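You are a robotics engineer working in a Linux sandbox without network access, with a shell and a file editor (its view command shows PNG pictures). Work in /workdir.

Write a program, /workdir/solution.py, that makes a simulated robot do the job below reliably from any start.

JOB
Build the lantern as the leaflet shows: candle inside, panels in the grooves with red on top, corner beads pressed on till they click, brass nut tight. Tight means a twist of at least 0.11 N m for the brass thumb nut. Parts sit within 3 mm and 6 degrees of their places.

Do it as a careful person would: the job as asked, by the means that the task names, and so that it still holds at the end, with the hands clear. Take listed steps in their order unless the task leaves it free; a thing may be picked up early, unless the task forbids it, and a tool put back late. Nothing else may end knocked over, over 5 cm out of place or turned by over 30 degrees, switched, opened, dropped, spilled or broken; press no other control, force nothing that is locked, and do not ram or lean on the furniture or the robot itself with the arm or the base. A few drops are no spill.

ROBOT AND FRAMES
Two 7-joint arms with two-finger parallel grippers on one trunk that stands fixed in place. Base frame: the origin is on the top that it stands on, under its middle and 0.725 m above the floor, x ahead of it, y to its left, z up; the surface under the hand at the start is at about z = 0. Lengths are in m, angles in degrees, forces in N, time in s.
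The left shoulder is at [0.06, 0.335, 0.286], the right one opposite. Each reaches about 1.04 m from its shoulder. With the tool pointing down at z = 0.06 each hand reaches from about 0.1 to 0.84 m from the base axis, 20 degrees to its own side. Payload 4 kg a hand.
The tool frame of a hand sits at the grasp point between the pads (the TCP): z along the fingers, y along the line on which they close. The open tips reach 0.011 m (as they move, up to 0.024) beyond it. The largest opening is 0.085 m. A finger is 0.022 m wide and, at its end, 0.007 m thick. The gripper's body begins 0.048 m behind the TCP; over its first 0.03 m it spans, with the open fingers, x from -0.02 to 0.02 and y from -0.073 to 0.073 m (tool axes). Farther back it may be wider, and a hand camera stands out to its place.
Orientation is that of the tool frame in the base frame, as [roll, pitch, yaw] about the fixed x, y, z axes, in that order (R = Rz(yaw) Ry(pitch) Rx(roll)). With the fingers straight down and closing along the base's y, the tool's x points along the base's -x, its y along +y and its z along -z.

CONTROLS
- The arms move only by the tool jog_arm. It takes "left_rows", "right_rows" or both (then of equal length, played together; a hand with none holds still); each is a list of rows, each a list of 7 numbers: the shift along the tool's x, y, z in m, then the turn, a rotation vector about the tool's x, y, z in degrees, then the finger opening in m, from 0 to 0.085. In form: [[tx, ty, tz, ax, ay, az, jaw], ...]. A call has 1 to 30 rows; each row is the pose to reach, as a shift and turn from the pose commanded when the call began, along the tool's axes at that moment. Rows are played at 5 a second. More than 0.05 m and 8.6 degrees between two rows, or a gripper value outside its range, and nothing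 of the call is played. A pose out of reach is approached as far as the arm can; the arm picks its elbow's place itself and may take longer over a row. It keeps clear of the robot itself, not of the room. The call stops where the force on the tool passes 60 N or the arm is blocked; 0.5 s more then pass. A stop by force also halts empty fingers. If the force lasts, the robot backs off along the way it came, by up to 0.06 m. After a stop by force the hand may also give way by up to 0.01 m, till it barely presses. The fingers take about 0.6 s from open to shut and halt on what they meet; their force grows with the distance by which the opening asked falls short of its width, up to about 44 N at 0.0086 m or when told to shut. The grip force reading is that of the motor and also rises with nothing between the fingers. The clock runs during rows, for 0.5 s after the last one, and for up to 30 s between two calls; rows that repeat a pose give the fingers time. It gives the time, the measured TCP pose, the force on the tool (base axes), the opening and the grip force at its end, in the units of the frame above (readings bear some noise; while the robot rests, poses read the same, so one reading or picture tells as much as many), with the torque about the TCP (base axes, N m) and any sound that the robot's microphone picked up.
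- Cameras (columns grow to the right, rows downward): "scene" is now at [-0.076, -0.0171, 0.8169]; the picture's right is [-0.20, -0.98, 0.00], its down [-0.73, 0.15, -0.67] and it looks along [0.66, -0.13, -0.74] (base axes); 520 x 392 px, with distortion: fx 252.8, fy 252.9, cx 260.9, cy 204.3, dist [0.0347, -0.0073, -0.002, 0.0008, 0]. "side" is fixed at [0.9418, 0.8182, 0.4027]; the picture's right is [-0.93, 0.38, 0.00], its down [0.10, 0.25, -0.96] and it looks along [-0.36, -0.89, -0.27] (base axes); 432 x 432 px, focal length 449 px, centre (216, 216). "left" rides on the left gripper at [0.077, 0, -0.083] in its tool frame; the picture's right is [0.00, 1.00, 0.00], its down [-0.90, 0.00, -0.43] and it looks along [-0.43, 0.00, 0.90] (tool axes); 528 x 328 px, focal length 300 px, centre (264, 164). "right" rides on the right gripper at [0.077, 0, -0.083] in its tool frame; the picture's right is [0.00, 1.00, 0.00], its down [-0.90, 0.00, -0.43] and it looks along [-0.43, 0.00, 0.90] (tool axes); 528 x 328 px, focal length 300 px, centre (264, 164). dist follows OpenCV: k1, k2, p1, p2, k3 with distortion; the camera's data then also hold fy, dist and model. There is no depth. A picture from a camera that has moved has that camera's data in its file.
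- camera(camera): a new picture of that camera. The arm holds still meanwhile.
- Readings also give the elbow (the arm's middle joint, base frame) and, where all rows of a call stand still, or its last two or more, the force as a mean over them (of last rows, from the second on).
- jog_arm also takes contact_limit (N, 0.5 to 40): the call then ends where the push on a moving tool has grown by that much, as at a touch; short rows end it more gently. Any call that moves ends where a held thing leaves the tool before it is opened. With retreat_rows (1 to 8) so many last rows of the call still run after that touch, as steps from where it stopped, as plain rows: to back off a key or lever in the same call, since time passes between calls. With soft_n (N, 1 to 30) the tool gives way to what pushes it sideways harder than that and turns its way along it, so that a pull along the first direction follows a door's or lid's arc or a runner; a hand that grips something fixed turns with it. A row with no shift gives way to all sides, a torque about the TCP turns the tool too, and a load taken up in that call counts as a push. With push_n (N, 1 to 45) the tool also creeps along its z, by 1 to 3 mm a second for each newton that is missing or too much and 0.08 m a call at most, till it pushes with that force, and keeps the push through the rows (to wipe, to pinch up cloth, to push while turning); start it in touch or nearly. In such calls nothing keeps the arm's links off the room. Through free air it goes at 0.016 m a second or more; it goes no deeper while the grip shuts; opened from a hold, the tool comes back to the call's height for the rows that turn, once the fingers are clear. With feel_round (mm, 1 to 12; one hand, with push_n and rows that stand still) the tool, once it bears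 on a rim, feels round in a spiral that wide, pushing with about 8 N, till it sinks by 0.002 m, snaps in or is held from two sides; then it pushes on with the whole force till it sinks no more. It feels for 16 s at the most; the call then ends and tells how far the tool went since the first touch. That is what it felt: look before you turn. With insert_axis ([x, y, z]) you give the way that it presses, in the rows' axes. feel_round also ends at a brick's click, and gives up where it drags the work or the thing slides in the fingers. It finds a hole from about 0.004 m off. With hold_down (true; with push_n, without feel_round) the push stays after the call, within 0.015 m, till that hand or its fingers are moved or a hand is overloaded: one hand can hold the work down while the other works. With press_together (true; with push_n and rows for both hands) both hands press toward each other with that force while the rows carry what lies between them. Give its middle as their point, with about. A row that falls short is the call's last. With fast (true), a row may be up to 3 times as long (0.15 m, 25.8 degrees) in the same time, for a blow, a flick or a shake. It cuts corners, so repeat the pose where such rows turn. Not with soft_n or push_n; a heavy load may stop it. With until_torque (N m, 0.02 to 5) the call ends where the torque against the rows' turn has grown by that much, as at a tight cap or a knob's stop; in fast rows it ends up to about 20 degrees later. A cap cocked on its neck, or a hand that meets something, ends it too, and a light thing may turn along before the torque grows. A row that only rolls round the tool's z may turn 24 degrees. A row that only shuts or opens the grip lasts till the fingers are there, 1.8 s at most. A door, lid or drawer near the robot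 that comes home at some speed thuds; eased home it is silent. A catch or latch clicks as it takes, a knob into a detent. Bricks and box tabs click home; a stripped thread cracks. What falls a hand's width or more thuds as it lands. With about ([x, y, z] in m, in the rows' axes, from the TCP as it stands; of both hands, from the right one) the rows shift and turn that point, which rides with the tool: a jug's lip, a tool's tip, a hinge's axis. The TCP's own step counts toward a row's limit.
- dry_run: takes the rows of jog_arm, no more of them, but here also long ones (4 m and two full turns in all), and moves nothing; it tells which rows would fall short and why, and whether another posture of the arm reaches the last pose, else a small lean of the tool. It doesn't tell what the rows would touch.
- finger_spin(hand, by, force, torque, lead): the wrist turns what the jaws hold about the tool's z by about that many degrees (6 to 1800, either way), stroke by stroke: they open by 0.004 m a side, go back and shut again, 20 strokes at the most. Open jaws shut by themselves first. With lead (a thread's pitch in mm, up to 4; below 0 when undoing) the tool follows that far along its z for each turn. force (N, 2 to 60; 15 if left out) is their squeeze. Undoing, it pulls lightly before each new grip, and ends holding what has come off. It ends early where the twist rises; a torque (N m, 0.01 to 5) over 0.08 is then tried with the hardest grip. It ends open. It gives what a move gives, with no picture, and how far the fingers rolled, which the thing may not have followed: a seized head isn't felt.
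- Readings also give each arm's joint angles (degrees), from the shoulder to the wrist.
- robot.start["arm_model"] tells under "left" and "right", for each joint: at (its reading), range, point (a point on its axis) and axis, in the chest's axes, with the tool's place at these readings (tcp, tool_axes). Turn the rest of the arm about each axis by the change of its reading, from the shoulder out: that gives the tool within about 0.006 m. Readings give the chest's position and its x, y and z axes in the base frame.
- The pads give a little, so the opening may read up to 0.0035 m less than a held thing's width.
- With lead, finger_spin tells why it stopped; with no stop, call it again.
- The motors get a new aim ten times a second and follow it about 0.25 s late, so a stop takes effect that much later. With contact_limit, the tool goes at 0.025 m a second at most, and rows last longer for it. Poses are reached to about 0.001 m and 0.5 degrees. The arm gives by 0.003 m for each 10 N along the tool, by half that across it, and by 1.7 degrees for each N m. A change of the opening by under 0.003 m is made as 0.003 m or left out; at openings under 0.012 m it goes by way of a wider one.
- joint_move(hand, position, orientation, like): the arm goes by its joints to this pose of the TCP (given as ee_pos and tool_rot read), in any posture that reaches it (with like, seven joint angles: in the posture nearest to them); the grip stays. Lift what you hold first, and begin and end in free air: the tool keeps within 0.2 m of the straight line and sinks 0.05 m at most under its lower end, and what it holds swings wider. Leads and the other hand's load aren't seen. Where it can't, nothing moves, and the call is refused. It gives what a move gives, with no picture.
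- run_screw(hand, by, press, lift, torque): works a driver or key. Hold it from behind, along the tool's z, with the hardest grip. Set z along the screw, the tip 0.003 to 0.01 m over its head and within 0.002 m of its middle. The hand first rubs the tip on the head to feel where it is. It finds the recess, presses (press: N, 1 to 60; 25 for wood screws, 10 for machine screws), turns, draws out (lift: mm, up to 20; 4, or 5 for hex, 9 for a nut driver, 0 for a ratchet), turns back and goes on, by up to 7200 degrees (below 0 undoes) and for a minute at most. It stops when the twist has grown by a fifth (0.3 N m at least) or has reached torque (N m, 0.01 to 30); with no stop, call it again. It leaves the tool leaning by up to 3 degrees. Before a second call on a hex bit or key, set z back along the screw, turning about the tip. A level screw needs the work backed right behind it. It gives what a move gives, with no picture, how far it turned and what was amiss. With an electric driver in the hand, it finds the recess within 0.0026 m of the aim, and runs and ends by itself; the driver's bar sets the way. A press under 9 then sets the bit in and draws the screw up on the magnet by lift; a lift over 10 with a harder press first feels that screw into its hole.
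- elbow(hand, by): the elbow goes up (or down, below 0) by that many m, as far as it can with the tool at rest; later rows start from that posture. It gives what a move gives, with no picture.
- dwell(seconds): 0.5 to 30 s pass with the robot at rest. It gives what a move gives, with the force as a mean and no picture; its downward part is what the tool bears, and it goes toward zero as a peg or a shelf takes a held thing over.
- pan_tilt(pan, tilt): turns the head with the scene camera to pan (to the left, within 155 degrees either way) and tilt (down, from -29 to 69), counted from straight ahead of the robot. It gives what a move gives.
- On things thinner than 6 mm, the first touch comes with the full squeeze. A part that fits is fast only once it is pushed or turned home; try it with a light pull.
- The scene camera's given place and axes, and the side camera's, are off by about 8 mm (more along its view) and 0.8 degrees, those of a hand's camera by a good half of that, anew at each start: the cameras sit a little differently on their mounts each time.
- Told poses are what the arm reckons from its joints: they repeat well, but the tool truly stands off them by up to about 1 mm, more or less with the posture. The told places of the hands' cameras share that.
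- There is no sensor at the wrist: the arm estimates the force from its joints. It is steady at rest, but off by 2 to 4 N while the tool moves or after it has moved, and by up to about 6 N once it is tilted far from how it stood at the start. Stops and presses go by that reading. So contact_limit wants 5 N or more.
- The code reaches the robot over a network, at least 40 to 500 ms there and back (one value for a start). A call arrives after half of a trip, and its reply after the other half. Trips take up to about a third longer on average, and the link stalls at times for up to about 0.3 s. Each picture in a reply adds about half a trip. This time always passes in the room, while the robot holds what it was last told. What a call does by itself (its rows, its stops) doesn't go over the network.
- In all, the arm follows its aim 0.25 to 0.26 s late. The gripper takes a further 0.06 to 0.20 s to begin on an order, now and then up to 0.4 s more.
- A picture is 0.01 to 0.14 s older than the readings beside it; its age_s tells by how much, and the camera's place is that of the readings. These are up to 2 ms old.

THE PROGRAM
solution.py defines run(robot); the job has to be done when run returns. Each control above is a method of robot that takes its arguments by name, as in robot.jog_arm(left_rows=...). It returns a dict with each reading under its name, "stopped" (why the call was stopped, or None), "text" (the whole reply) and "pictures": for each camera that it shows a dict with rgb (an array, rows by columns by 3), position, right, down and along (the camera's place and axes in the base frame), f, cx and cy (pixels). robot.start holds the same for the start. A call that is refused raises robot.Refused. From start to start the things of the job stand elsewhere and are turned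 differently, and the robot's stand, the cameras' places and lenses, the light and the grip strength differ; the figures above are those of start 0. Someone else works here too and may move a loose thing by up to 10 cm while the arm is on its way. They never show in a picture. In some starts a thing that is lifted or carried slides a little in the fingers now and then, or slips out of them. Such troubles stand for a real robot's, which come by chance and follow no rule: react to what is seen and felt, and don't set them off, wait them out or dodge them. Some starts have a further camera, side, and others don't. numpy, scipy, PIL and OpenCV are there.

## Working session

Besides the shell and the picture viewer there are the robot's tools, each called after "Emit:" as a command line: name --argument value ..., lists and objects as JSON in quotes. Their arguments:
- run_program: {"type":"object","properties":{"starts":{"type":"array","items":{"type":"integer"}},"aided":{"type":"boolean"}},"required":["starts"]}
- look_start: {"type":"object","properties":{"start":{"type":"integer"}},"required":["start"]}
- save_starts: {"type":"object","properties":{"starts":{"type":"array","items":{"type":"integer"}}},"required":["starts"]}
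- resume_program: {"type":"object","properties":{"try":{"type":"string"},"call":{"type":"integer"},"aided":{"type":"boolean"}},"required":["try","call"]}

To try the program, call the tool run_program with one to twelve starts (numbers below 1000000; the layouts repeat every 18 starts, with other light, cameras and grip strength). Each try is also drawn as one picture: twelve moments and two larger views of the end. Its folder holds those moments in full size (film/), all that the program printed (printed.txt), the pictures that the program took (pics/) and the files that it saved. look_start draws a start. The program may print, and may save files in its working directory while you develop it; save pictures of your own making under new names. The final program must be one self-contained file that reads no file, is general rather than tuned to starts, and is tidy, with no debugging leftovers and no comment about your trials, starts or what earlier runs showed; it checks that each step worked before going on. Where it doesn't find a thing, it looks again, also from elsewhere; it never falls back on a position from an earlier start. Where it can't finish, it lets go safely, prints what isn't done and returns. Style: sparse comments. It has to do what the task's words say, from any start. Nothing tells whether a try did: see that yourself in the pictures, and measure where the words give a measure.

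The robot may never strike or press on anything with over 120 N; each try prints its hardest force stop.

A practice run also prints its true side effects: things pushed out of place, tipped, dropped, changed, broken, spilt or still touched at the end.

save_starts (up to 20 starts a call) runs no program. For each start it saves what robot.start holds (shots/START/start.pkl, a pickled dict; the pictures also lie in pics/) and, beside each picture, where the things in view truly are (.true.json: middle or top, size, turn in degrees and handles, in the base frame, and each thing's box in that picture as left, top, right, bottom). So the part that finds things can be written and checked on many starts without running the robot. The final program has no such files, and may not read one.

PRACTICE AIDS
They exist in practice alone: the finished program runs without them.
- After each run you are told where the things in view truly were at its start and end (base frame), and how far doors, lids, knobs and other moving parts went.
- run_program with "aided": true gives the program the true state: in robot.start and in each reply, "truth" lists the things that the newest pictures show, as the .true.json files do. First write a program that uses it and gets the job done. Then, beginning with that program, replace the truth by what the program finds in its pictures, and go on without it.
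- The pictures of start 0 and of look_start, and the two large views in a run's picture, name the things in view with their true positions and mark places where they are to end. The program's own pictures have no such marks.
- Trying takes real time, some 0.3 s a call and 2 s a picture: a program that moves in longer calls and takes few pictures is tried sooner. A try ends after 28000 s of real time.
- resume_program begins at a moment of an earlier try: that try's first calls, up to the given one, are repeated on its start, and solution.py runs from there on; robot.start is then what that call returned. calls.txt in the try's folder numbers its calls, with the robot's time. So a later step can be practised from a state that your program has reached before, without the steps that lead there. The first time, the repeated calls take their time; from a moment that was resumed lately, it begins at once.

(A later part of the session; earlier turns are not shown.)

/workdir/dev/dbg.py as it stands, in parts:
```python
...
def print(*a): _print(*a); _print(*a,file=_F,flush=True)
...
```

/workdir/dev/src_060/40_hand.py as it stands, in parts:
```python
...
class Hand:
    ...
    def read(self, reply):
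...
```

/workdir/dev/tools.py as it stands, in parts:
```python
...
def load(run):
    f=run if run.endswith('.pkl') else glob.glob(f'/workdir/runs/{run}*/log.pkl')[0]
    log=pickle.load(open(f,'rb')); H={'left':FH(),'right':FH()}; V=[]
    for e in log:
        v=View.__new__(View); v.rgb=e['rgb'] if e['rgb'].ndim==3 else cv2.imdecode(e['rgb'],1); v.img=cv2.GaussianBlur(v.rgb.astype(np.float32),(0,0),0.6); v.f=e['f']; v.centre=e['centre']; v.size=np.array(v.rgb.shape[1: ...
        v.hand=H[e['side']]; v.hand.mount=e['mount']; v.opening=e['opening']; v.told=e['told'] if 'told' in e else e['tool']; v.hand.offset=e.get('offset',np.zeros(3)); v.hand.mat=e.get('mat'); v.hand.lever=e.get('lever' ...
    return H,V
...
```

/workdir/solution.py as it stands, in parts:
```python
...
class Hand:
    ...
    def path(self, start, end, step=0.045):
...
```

```bash
cd /workdir && sed -n 1480,1762p solution.py
```

```text
        hand.move(shift(z=-over) @ target, step=step, contact_limit=6.5)
        return hand.at[2, 3] - target[2, 3]

    def slot_panel(self, hand, goal):
        """Stands the panel on the posts' tops to level it in the fingers. Then one bottom corner goes into its
        groove and guides the other into the opposite one. Tells whether the panel went in."""
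        perch = goal @ shift(0, 6.2 * MM, PANEL.stroke) @ inv(hand.held)
        hand.go(hand.within_reach(shift(z=(hand.aim - perch)[2, 3]) @ perch, apply(goal, Z * PANEL.stroke)))
        left = self.lower(hand, perch, 1.5 * MM, 0.008)
        if left < -6 * MM:
            return False
        hand.held = hand.held @ shift(z=-left)
        tool = lambda x, z, roll: (goal @ shift(0.0465 + x * MM, 0, PANEL.stroke + z * MM) @ turn(Y, roll)
                                   @ shift(-0.0465) @ inv(hand.held))
        hand.go(shift(z=0.005) @ hand.aim, tool(-1.7, 4, 4))
        hand.settle(tool(-1.7, 4, 4), hand.held[:3, 3])
        way = [(-1.7, -3.3, 4), (1.1, -3.3, 4), (1.1, -3.5, 2.7), (1.1, -4, 1.5), (1.1, -5, 0.7), (1.1, -6, 0),
               (0, -10, 0)]
        if not hand.move(*(tool(*corner) for corner in way), step=MM, contact_limit=6.5):
            hand.move(tool(0, -104, 0), step=0.004, contact_limit=8)
        left = hand.at[2, 3] - tool(0, -110, 0)[2, 3]
        if left < 0.008:
            left = self.lower(hand, tool(0, -110, 0))
        return left < PANEL.rest

    def feel_for_hole(self, hand, goal, missed):
        """Lowers the load lightly at one likely spot after another; tells whether it went in."""
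        kind = hand.load.kind
        self.measure_load(hand)
        for _ in range(6 if missed else 2):
            target = pose(likeliest(hand.knack * (kind is POST), missed, kind)) @ goal @ inv(hand.held)
            above = shift(z=kind.stroke + 3 * MM) @ target
            if hand.move(above, step=0.004, contact_limit=6.5):
                return False
            hand.settle(above, hand.held[:3, 3], min(1.2 * kind.play, 0.65 * MM))
            left = self.lower(hand, target, over=0.005)
            if left < -0.004:
                raise Trouble(f"nothing bears the {kind.name} at its place")
            spot = (apply(hand.at, hand.held[:3, 3]) - goal[:3, 3]) * (1, 1, 0)
            if left < kind.rest or any(hand.at[2, 3] < height - 0.75 * kind.stroke for *_, height in missed):
                hand.knack += 0.6 * (spot - hand.knack) * (kind is POST)
                return True
            missed.append(spot + Z * hand.at[2, 3])
            hand.go(shift(z=max(kind.stroke + 3 * MM - left, 2.5 * MM)) @ hand.aim, step=0.004)
        return False

    def insert(self, hand, goal):
        kind, missed = hand.load.kind, []
        self.travel(hand, shift(z=kind.stroke + 0.011 + kind.slack) @ goal @ inv(hand.held))
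        for _ in range(9 if kind is POST else 3):
            if self.slot_panel(hand, goal) if kind is PANEL else self.feel_for_hole(hand, goal, missed):
                return
            sunk = max(goal[2, 3] + kind.stroke - (hand.aim @ hand.held)[2, 3], 0)
            hand.go(shift(z=sunk + 0.01) @ hand.aim, step=0.01)
        raise Trouble(f"the {kind.name} does not go into its place")

    def press(self, hand, bead, goal, yaw):
        """Presses on a bead with the shut fingertips till it clicks, making up for the arm's sideways give."""
        top = goal[:3, 3] + Z * 0.02
        target = hand.within_reach(down(top + Z * tip(0), yaw), top)
        self.travel(hand, shift(z=0.012) @ target, 0)
        hand.settle(shift(z=0.012) @ target, Z * tip(0))
        left = self.lower(hand, target, 1.5 * MM)
        for _ in range(14):
            if hand.clicks or hand.force[2] > 34 or not -0.003 < left < 0.008:
                break
            drift = (apply(hand.at, Z * tip(0)) - top) * (1, 1, 0)
            hand.move(pose(-drift - 2 * MM * Z) @ hand.aim, step=2.5 * MM)
            left = hand.at[2, 3] - target[2, 3]
        # A bead that bears the whole press at its final height has clicked before; a pull would lift the lantern.
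        bead.fast, bead.presses = hand.clicks > 0 or hand.force[2] > 28 and left < 2.5 * MM, bead.presses + 1
        hand.go(shift(z=0.015) @ target, step=0.005)

    def tighten(self, hand, goal):
        """Spins the nut down, going back onto its axis between the calls; tells whether it is tight."""
        seat = goal[:3, 3] + Z * hand.held[2, 3]
        hand.load, left = None, hand.at[2, 3] - seat[2]
        for _ in range(7):
            stopped = hand.order("finger_spin", hand=hand.side, by=720, force=15, torque=TWIST, lead=PITCH / MM)
            hand.aim, left = hand.at.copy(), max(left - PITCH * hand.reply.get("fingers rolled", 0) / 360, 0)
            centred = down(seat + Z * left, yaw_of(hand.at @ FLIP) + 40 * bool(stopped))
            hand.go(centred, jaw=NUT.width + 0.014)
            hand.settle(centred, np.zeros(3))
            if stopped and self.try_twist(hand) > TWIST - 0.03:
                return True
        return False

    def try_twist(self, hand):
        """Turns the nut on with a firm grip; returns the twist that it held against."""
        idle, opening = hand.twist, hand.jaw
        hand.move(jaw=0, rest=2)
        for _ in range(10):
            hand.move(hand.aim @ turn(Z, 2), rest=2)
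            if hand.twist - idle > TWIST:
                break
        firm = hand.twist
        hand.move(jaw=opening, rest=2)
        return firm - max(idle, hand.twist)

    def set_down(self, hand, place):
        kind = hand.load.kind
        self.travel(hand, shift(z=0.022 + kind.slack) @ place @ inv(hand.held))
        if kind is PANEL:
            return self.rack_panel(hand, place @ inv(hand.held))
        self.measure_load(hand)
        above = shift(z=0.015) @ place @ inv(hand.held)
        if not hand.move(above, step=0.004, contact_limit=6.5):
            hand.settle(above, hand.held[:3, 3])
            self.lower(hand, place @ inv(hand.held), 2 * MM, 0.5 * MM)

    def rack_panel(self, hand, target):
        """Feels to either side for the slot, one end first, till the panel sinks deeper than the rack's top lets it."""
        foot = (target @ hand.held @ shift(z=PANEL.middle))[:3, 3] * (1, 1, 0) + Z * MAT_TOP
        across, top, height = target[:3, 1], None, 0.05
        tipped = pose(foot) @ turn(across, 5) @ pose(-foot) @ target
        for aside in sorted(np.arange(-8, 9) * 0.7, key=abs) + sorted(np.arange(-3.5, 4) * 0.7, key=abs):
            trial = pose(across * aside * MM) @ tipped
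            above = shift(z=height) @ trial
            hand.go(shift(z=above[2, 3] - hand.aim[2, 3]) @ hand.aim, above, step=0.005)
            hand.settle(above, apply(inv(target), foot), 0.4 * MM)
            left = self.lower(hand, trial, 2 * MM, 0.008)
            if left < (top or 0.028) - 0.008:
                self.lower(hand, pose(across * aside * MM) @ target, MM, 0.005)
                return
            top, height = left, left + 0.004

    def release(self, hand, thing, opening):
        hand.load, thing.T = None, hand.at @ hand.held
        hand.move(jaw=opening, rest=1)
        T = self.clear_of(thing, hand.aim, opening)
        hand.go(hand.within_reach(T, apply(T, Z * tip(opening))), step=0.015)

    def carry(self, thing, move, fit):
        """Takes the gripped thing to the move's end, fits it there if asked, and lets go."""
        kind, hand = thing.kind, move.hand
        hand.clicks = 0
        if fit and kind is NUT and on_its_way(thing, move.goal):
            self.lower(hand, move.goal @ inv(hand.held))
        else:
            hand.refuge = move.goal if thing.fallen and kind is PANEL and not fit else thing.T
            hand.go(pose(thing.way_out(hand.aim) * 0.028) @ hand.aim, step=0.01)
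            (self.insert if fit else self.set_down)(hand, move.goal)
        if fit and kind is NUT:
            thing.fast = self.tighten(hand, move.goal)
        self.release(hand, thing, move.opening)
        if fit:
            thing.T = move.goal
        if fit and kind is BEAD:
            thing.presses = 0
            self.press(hand, thing, move.goal, yaw_of(hand.aim @ FLIP))

    def recover(self):
        """Gets the hand empty and clear; a load goes back to where it was taken."""
        hand = self.active
        hand.move(rest=3)
        if gap(hand.at, hand.aim) > 8 * MM or angle_between(hand.at, hand.aim) > 3:
            hand.aim = hand.at.copy()
        try:
            if hand.load:
                hand.move(shift(z=hand.load.kind.stroke + 0.011) @ hand.aim, step=0.01)
                self.set_down(hand, hand.refuge)
        except Trouble:
            if hand.load:
                self.lower(hand, shift(z=-hand.aim[2, 3]) @ hand.aim, 0.004)
        if hand.load:
            self.release(hand, hand.load, hand.load.kind.width + 0.012)
        else:
            hand.move(jaw=min(hand.opening + 0.012, 0.085), rest=1)
            hand.move(shift(z=0.05) @ hand.aim, step=0.015)

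    # ------------------------------------------------------------ the steps

    def nearest(self, kind, goal):
        if not any(thing.kind is kind for thing in self.loose):
            self.search_table()
        things = [thing for thing in self.loose if thing.kind is kind]
        if not things:
            raise Stuck(f"no {kind.name} was found")
        return min(things, key=lambda thing: (thing.blocked, gap(thing.T, goal)))

    def advance(self, thing, goal, fit):
        """Looks at a part and tells whether it is in its place; if not, moves it on."""
        kind, hand, yaw = thing.kind, self.active, yaw_of(self.active.aim @ FLIP)
        if kind is BEAD and thing.fast:
            return True
        arrived = in_place if fit else lambda thing, goal: gap(thing.T, goal) < 0.015 and tilt_of(thing.T) < 10
        there = arrived(thing, goal)
        first = None if there else self.route(thing, goal, self.hands)
        if first:
            hand, yaw = first.hand, yaw_of(first.start @ first.grasp @ FLIP)
        views = self.look_round(hand, thing, yaw)
        seen = self.measure(thing, views, anew=not there)
        if seen.score < 0.45:
            thing.lost_at = thing.middle
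            raise Trouble(f"the {kind.name} is not where it was")
        thing.T = seen.T
        if arrived(thing, goal) and (thing.fast or not fit or kind not in (BEAD, NUT)):
            return True
        if there and fit and not arrived(thing, goal):
            raise Trouble(f"the {kind.name} does not sit right")
        if thing.fast:
            raise Stuck(f"the {kind.name} is fast but not in its place")
        if fit and kind is BEAD and on_its_way(thing, goal) and thing.presses < 3:
            hand.clicks = 0
            self.press(hand, thing, goal, yaw)
            return False
        move = self.route(thing, goal, [hand]) or self.route(thing, goal, self.hands)
        thing.blocked = move is None
        if thing.blocked and kind is PANEL and abs(thing.T[2, 1]) > 0.8:
            self.push(thing)
            thing.blocked = False
            return False
        if thing.blocked:
            raise Trouble(f"no grasp reaches the {kind.name}")
        try:
            if move.hand is hand and self.grip(thing, move, views):
                self.carry(thing, move, fit and move.final)
        except Trouble:
            hand.shunned += [move.start @ move.grasp, move.goal @ move.grasp] * (thing.lost_at is None)
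            raise
        return False

    def work(self, steps):
        """Does the steps in their order; each is done once its part is seen in its place."""
        while steps:
            step = steps[0]
            step.tries += 1
            if step.tries > 28:
                raise Stuck(f"the {step.kind.name} could not be put in its place")
            try:
                goal = self.base @ step.place
                if self.troubled:
                    self.recover()
                    self.review(step)
                    self.troubled = False
                elif step.aside:
                    if step.aside not in self.loose or self.advance(step.aside, goal, fit=False):
                        steps.pop(0)
                elif self.advance(thing := self.nearest(step.kind, goal), goal, fit=True):
                    thing.T = goal
                    self.loose.remove(thing)
                    self.placed.append(thing)
                    steps.pop(0)
            except Trouble as trouble:
                print(f"{trouble}; looking again")
                self.troubled = True

    def make_room(self):
        """Moves small parts away from where the lantern would later be in the hand's way."""
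        lantern = [Thing(step.kind, self.base @ step.place) for step in self.todo if step.kind in (POST, PANEL, FRAME)]
        for thing in [thing for thing in self.loose if thing.kind in (BEAD, ROOF, NUT)]:
            later = Room(self.mat, self.others(thing) + lantern)
            now, then = (plan(room, self.hands, thing.kind, thing.T, thing.T, SLANTED)
                         for room in (self.room(thing), later))
            if now and (then is None or then.cost > now.cost + 2.5):
                for spot in later.free_spots(thing.middle, thing.kind.radius)[:1]:
                    self.work([Step(thing.kind, inv(self.base) @ resting(thing.kind, spot), aside=thing)])

    def build(self):
        self.prepare()
        self.make_room()
        self.work(self.todo)

    def finish(self):
        try:
            if self.active.load:
                self.recover()
            self.park(self.active)
        except Trouble as trouble:
            print(trouble)
        if self.todo:
            print("not done:", ", ".join(step.kind.name for step in self.todo))


def run(robot):
    job = Job(robot)
    try:
        job.build()
    except (Trouble, Stuck) as trouble:
        print(trouble)
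    except Exception as error:
        print(f"stopped by an error: {error!r}")
    job.finish()
```

```bash
cd /workdir && cmp solution.py dev/final_060.py && echo same && python -m py_compile solution.py && grep -nE "open\(|note\(|truth|pickle|imwrite|np\.load|np\.save" solution.py; ls runs/061_start155; head -c 1500 runs/061_start155/calls.txt; echo ...; tail -n 22 runs/061_start155/calls.txt | cut -c1-260; for d in runs/060_start* runs/061_start*; do echo "== $d: $(tr '\n' '|' < $d/printed.txt)"; done
```

```text
same
calls.txt
film
film.png
pics
printed.txt
solution.py
1 1.9 s elbow
2 4.2 s jog_arm
3 6.6 s jog_arm
4 8.0 s jog_arm
5 9.5 s elbow
6 12.5 s jog_arm
7 15.0 s jog_arm
8 16.6 s jog_arm
9 16.7 s camera
10 19.2 s jog_arm
11 19.3 s camera
12 21.1 s jog_arm
13 21.1 s camera
14 24.6 s jog_arm
15 24.7 s camera
16 27.3 s jog_arm
17 27.3 s camera
18 30.1 s jog_arm
19 30.2 s camera
20 32.4 s jog_arm
21 32.5 s camera
22 35.3 s jog_arm
23 37.4 s jog_arm
24 37.5 s camera
25 39.2 s elbow
26 41.8 s jog_arm
27 41.9 s camera
28 44.5 s jog_arm
29 44.5 s camera
30 48.8 s jog_arm
31 50.2 s jog_arm
32 51.4 s jog_arm
33 51.4 s camera
34 53.4 s jog_arm
35 53.4 s camera
36 56.0 s jog_arm
37 56.0 s camera
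38 58.8 s jog_arm
39 58.8 s camera
40 60.0 s elbow
41 63.3 s jog_arm
42 63.3 s camera
43 66.1 s jog_arm
44 66.2 s camera
45 68.4 s jog_arm
46 68.5 s camera
47 71.3 s jog_arm
48 73.4 s jog_arm
49 73.5 s camera
50 75.1 s elbow
51 77.7 s jog_arm
52 77.8 s camera
53 80.4 s jog_arm
54 80.4 s camera
55 96.0 s jog_arm
56 96.1 s camera
57 98.5 s jog_arm
58 99.4 s jog_arm
59 99.5 s camera
60 103.1 s jog_arm
61 103.1 s camera
62 106.3 s jog_arm
63 106.3 s camera
64 108.7 s jog_arm
65 109.7 s jog_arm
66 109.8 s camera
67 111.6 s jog_arm
68 112.6 s jog_arm
69 114.7 s jog_arm
70 118.1 s jog_arm
71 119.2 s jog_arm
72 119.3 s camera
73 121.1 s jog_arm
74 121.1 s camera
75 123.5 s jog_arm
76 123.5 s camera
77 124.5 s jog_arm
78 124.6 s camera
79 127.0 s jog_arm
80 127.0 s camera
81 128.6 s jog_arm
82 128.7 s camera
83 134.9 s jog_arm
84 134.9 s camera
85 137.3 s jog_arm
...
624 1040.1 s finger_spin
625 1041.3 s jog_arm
626 1042.1 s jog_arm
627 1100.9 s finger_spin
628 1102.2 s jog_arm
629 1161.1 s finger_spin
630 1162.3 s jog_arm
631 1174.1 s finger_spin
632 1175.7 s jog_arm
633 1176.4 s jog_arm
634 1177.8 s jog_arm
635 1179.0 s jog_arm
636 1180.1 s jog_arm
637 1181.5 s jog_arm
638 1182.5 s jog_arm
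639 1183.6 s jog_arm
640 1185.4 s jog_arm
641 1185.5 s camera
642 1187.9 s jog_arm
643 1188.8 s jog_arm
644 1188.9 s camera
645 1192.4 s jog_arm
== runs/060_start147: the candle is not where it was; looking again|
== runs/060_start148: 
== runs/060_start149: 
== runs/060_start150: 
== runs/060_start151: 
== runs/060_start152: the right arm did not get there (it fell short); looking again|the bead is not where it was; looking again|
== runs/061_start153: the top frame is not where it was; looking again|
== runs/061_start154: 
== runs/061_start155: the candle is not where it was; looking again|the panel left the fingers; looking again|the bead left the fingers; looking again|
== runs/061_start156: 
== runs/061_start157: 
== runs/061_start158: the roof left the fingers; looking again|
```

View /workdir/runs/061_start155/film.png

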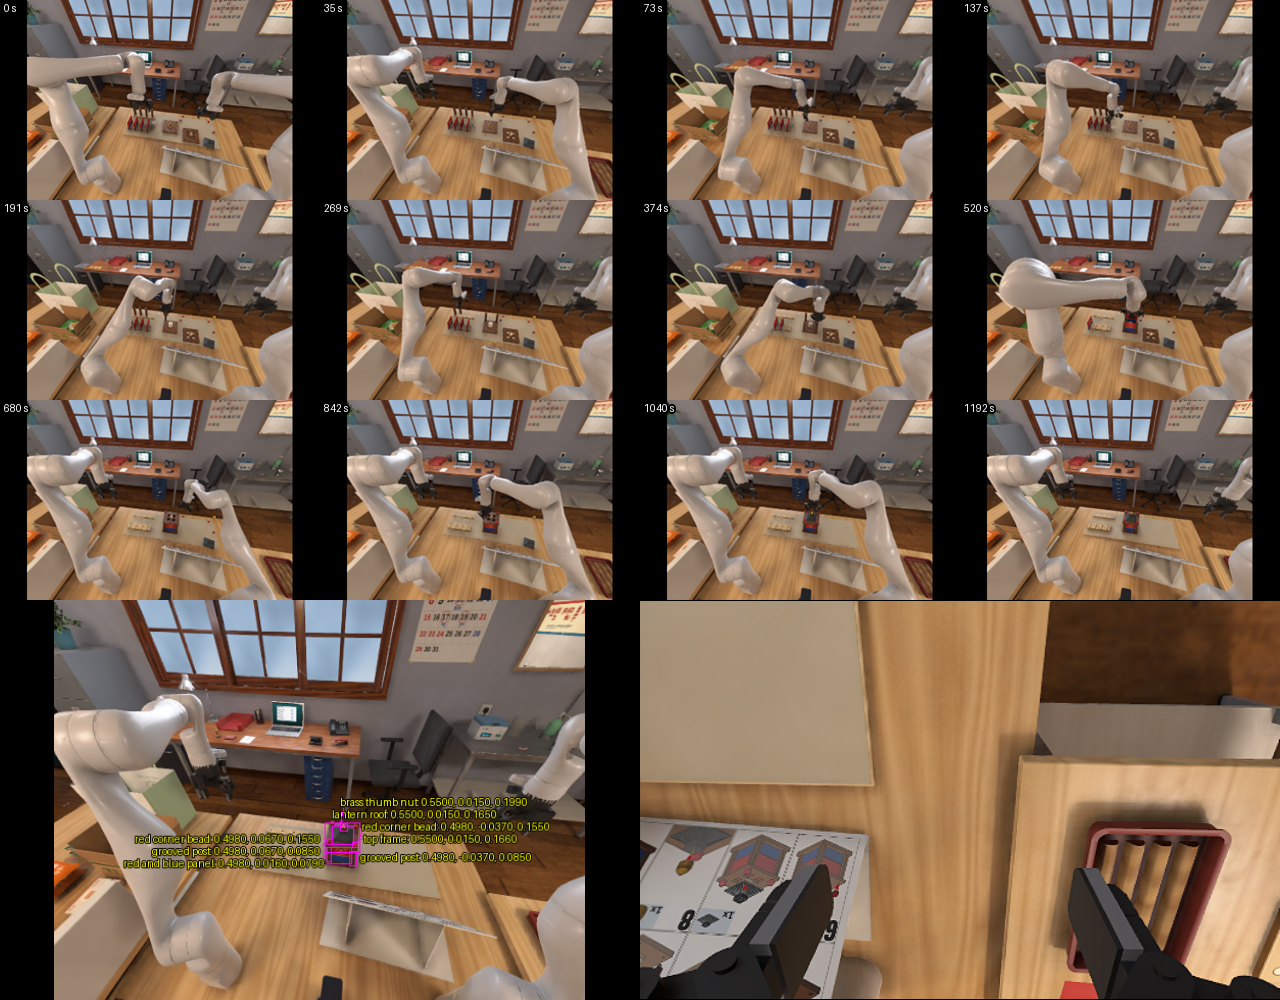

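```bash
cd /workdir && ls runs/061_start155/film; ls runs/061_start155/pics | tail -5; ls runs/061_start155/pics | wc -l; python - <<'E'
import json,glob
f=sorted(glob.glob('/workdir/runs/061_start155/pics/*.json'))[-1]
print(f, open(f).read()[:600])
E
```

```text
00_0s.png
01_35s.png
02_73s.png
03_137s.png
04_191s.png
05_269s.png
06_374s.png
07_520s.png
08_680s.png
09_842s.png
10_1040s.png
11_1192s.png
675_right.png
699_right.json
699_right.png
702_right.json
702_right.png
298
/workdir/runs/061_start155/pics/702_right.json {"position": [0.6025, -0.0166, 0.3399], "right": [-0.5128, -0.8585, -0.0034], "down": [-0.7745, 0.461, 0.4332], "along": [-0.3703, 0.2247, -0.9013], "f": 299.5, "cx": 264.0, "cy": 164.0, "age_s": 0.019}
```

```bash
cd /workdir && mkdir -p v && python - <<'E'
import json,glob,numpy as np,cv2
C={147:(.5,.015),148:(.55,.015),149:(.55,.015),150:(.55,-.085),151:(.55,.015),152:(.55,-.085),
   153:(.5,.165),154:(.55,.015),155:(.55,.015),156:(.55,-.085),157:(.55,.015),158:(.55,-.035)}
tiles=[]
for s,c in C.items():
    d=glob.glob(f'runs/06[01]_start{s}')[0]
    fs=sorted(f for f in glob.glob(d+'/pics/*.json') if 'left' in f or 'right' in f)
    best=None
    for f in fs:
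        j=json.load(open(f)); p=np.array(j['position']); R=np.array([j['right'],j['down'],j['along']])
        pr=lambda P:(lambda l:l[...,:2]/l[...,2:]*j['f']+[j['cx'],j['cy']])((np.array(P)-p)@R.T)
        top=pr([[c[0]+a*.052,c[1]+b*.052,.133] for a in(1,-1) for b in(1,-1)])
        if not((top>0).all() and (top<[528,328]).all()) or np.hypot(*(p[:2]-c))>.2: continue
        im=cv2.imread(f[:-4]+'png').astype(float)
        ok=0
        for a,b in((1,0),(-1,0),(0,1),(0,-1)):
            uv=pr([[c[0]+a*.052+t*b,c[1]+b*.052+t*a,.127] for t in(-.03,-.015,0,.015,.03)]).astype(int)
            px=im[uv[:,1].clip(0,327),uv[:,0].clip(0,527)]
            ok+=np.mean(px[:,2]>1.9*px[:,1])
        if best is None or ok>=best[0]-1e-9: best=(ok,f,top.mean(0))
    im=cv2.imread(best[1][:-4]+'png'); u=int(np.clip(best[2][0]-190,0,148))
    t=cv2.resize(im[:,u:u+380],(380,328)); t=np.clip(t*1.35,0,255).astype(np.uint8)
    cv2.putText(t,f'{s}',(6,24),0,.8,(0,255,255),2); tiles.append(t); print(s,round(best[0],1),best[1])
cv2.imwrite('v/tops.png',np.vstack([np.hstack(tiles[k:k+4]) for k in(0,4,8)]))
E
```

```text
147 3.0 runs/060_start147/pics/392_left.json
148 3.6 runs/060_start148/pics/394_left.json
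149 3.4 runs/060_start149/pics/361_left.json
150 2.4 runs/060_start150/pics/349_left.json
151 2.4 runs/060_start151/pics/342_left.json
152 3.4 runs/060_start152/pics/408_left.json
153 3.6 runs/061_start153/pics/384_left.json
154 3.2 runs/061_start154/pics/399_left.json
155 2.8 runs/061_start155/pics/400_left.json
156 3.0 runs/061_start156/pics/346_left.json
157 3.6 runs/061_start157/pics/405_left.json
158 2.6 runs/061_start158/pics/379_left.json
```

View /workdir/v/tops.png

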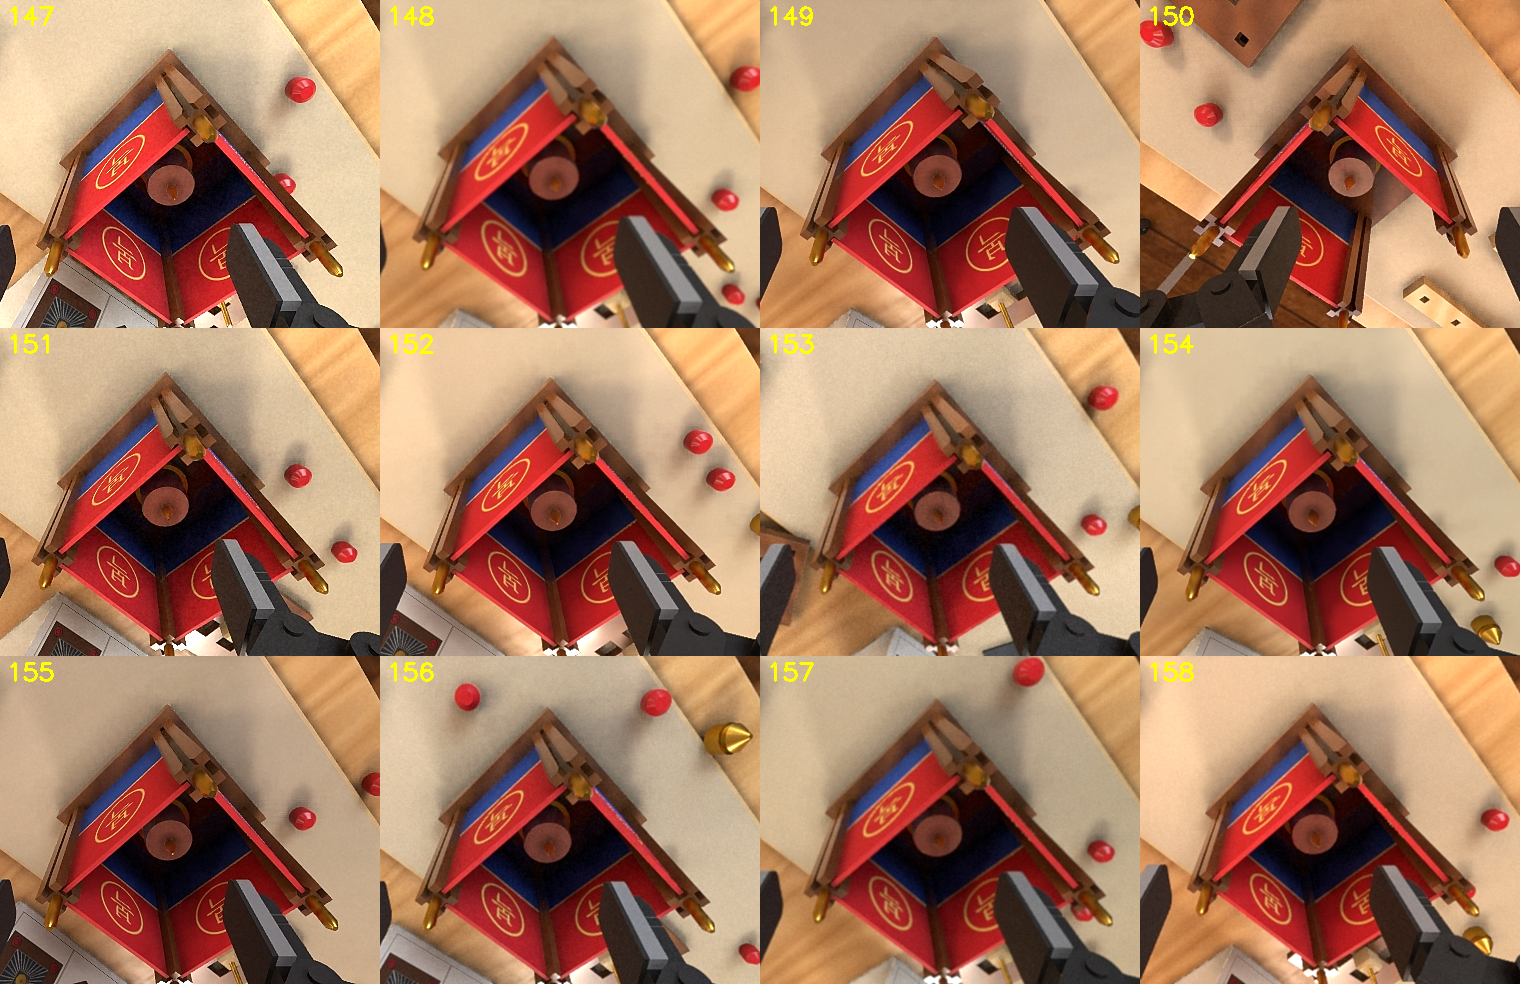

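```bash
cd /workdir && python - <<'E'
import glob,numpy as np,cv2,os
fs=[f for f in sorted(glob.glob('runs/060_start150/pics/*_left.png')) if int(os.path.basename(f)[:3])>349][-3:]
print(fs)
cv2.imwrite('v/t150.png',np.hstack([np.clip(cv2.imread(f)*1.35,0,255).astype(np.uint8) for f in fs]))
E
cmp solution.py runs/061_start158/solution.py && cmp solution.py runs/060_start147/solution.py && echo "file = the one that ran"
```

```text
['runs/060_start150/pics/357_left.png', 'runs/060_start150/pics/375_left.png', 'runs/060_start150/pics/378_left.png']
file = the one that ran
```

View /workdir/v/t150.png

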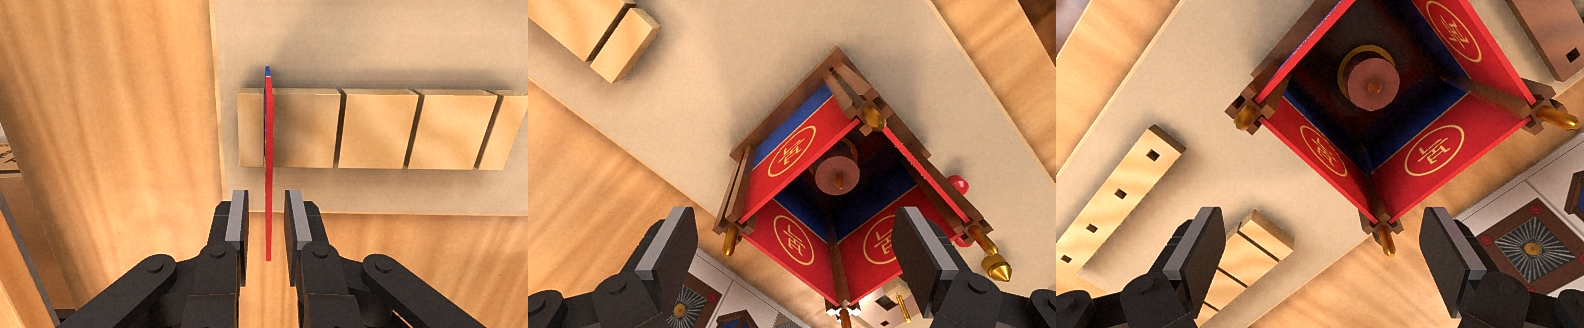

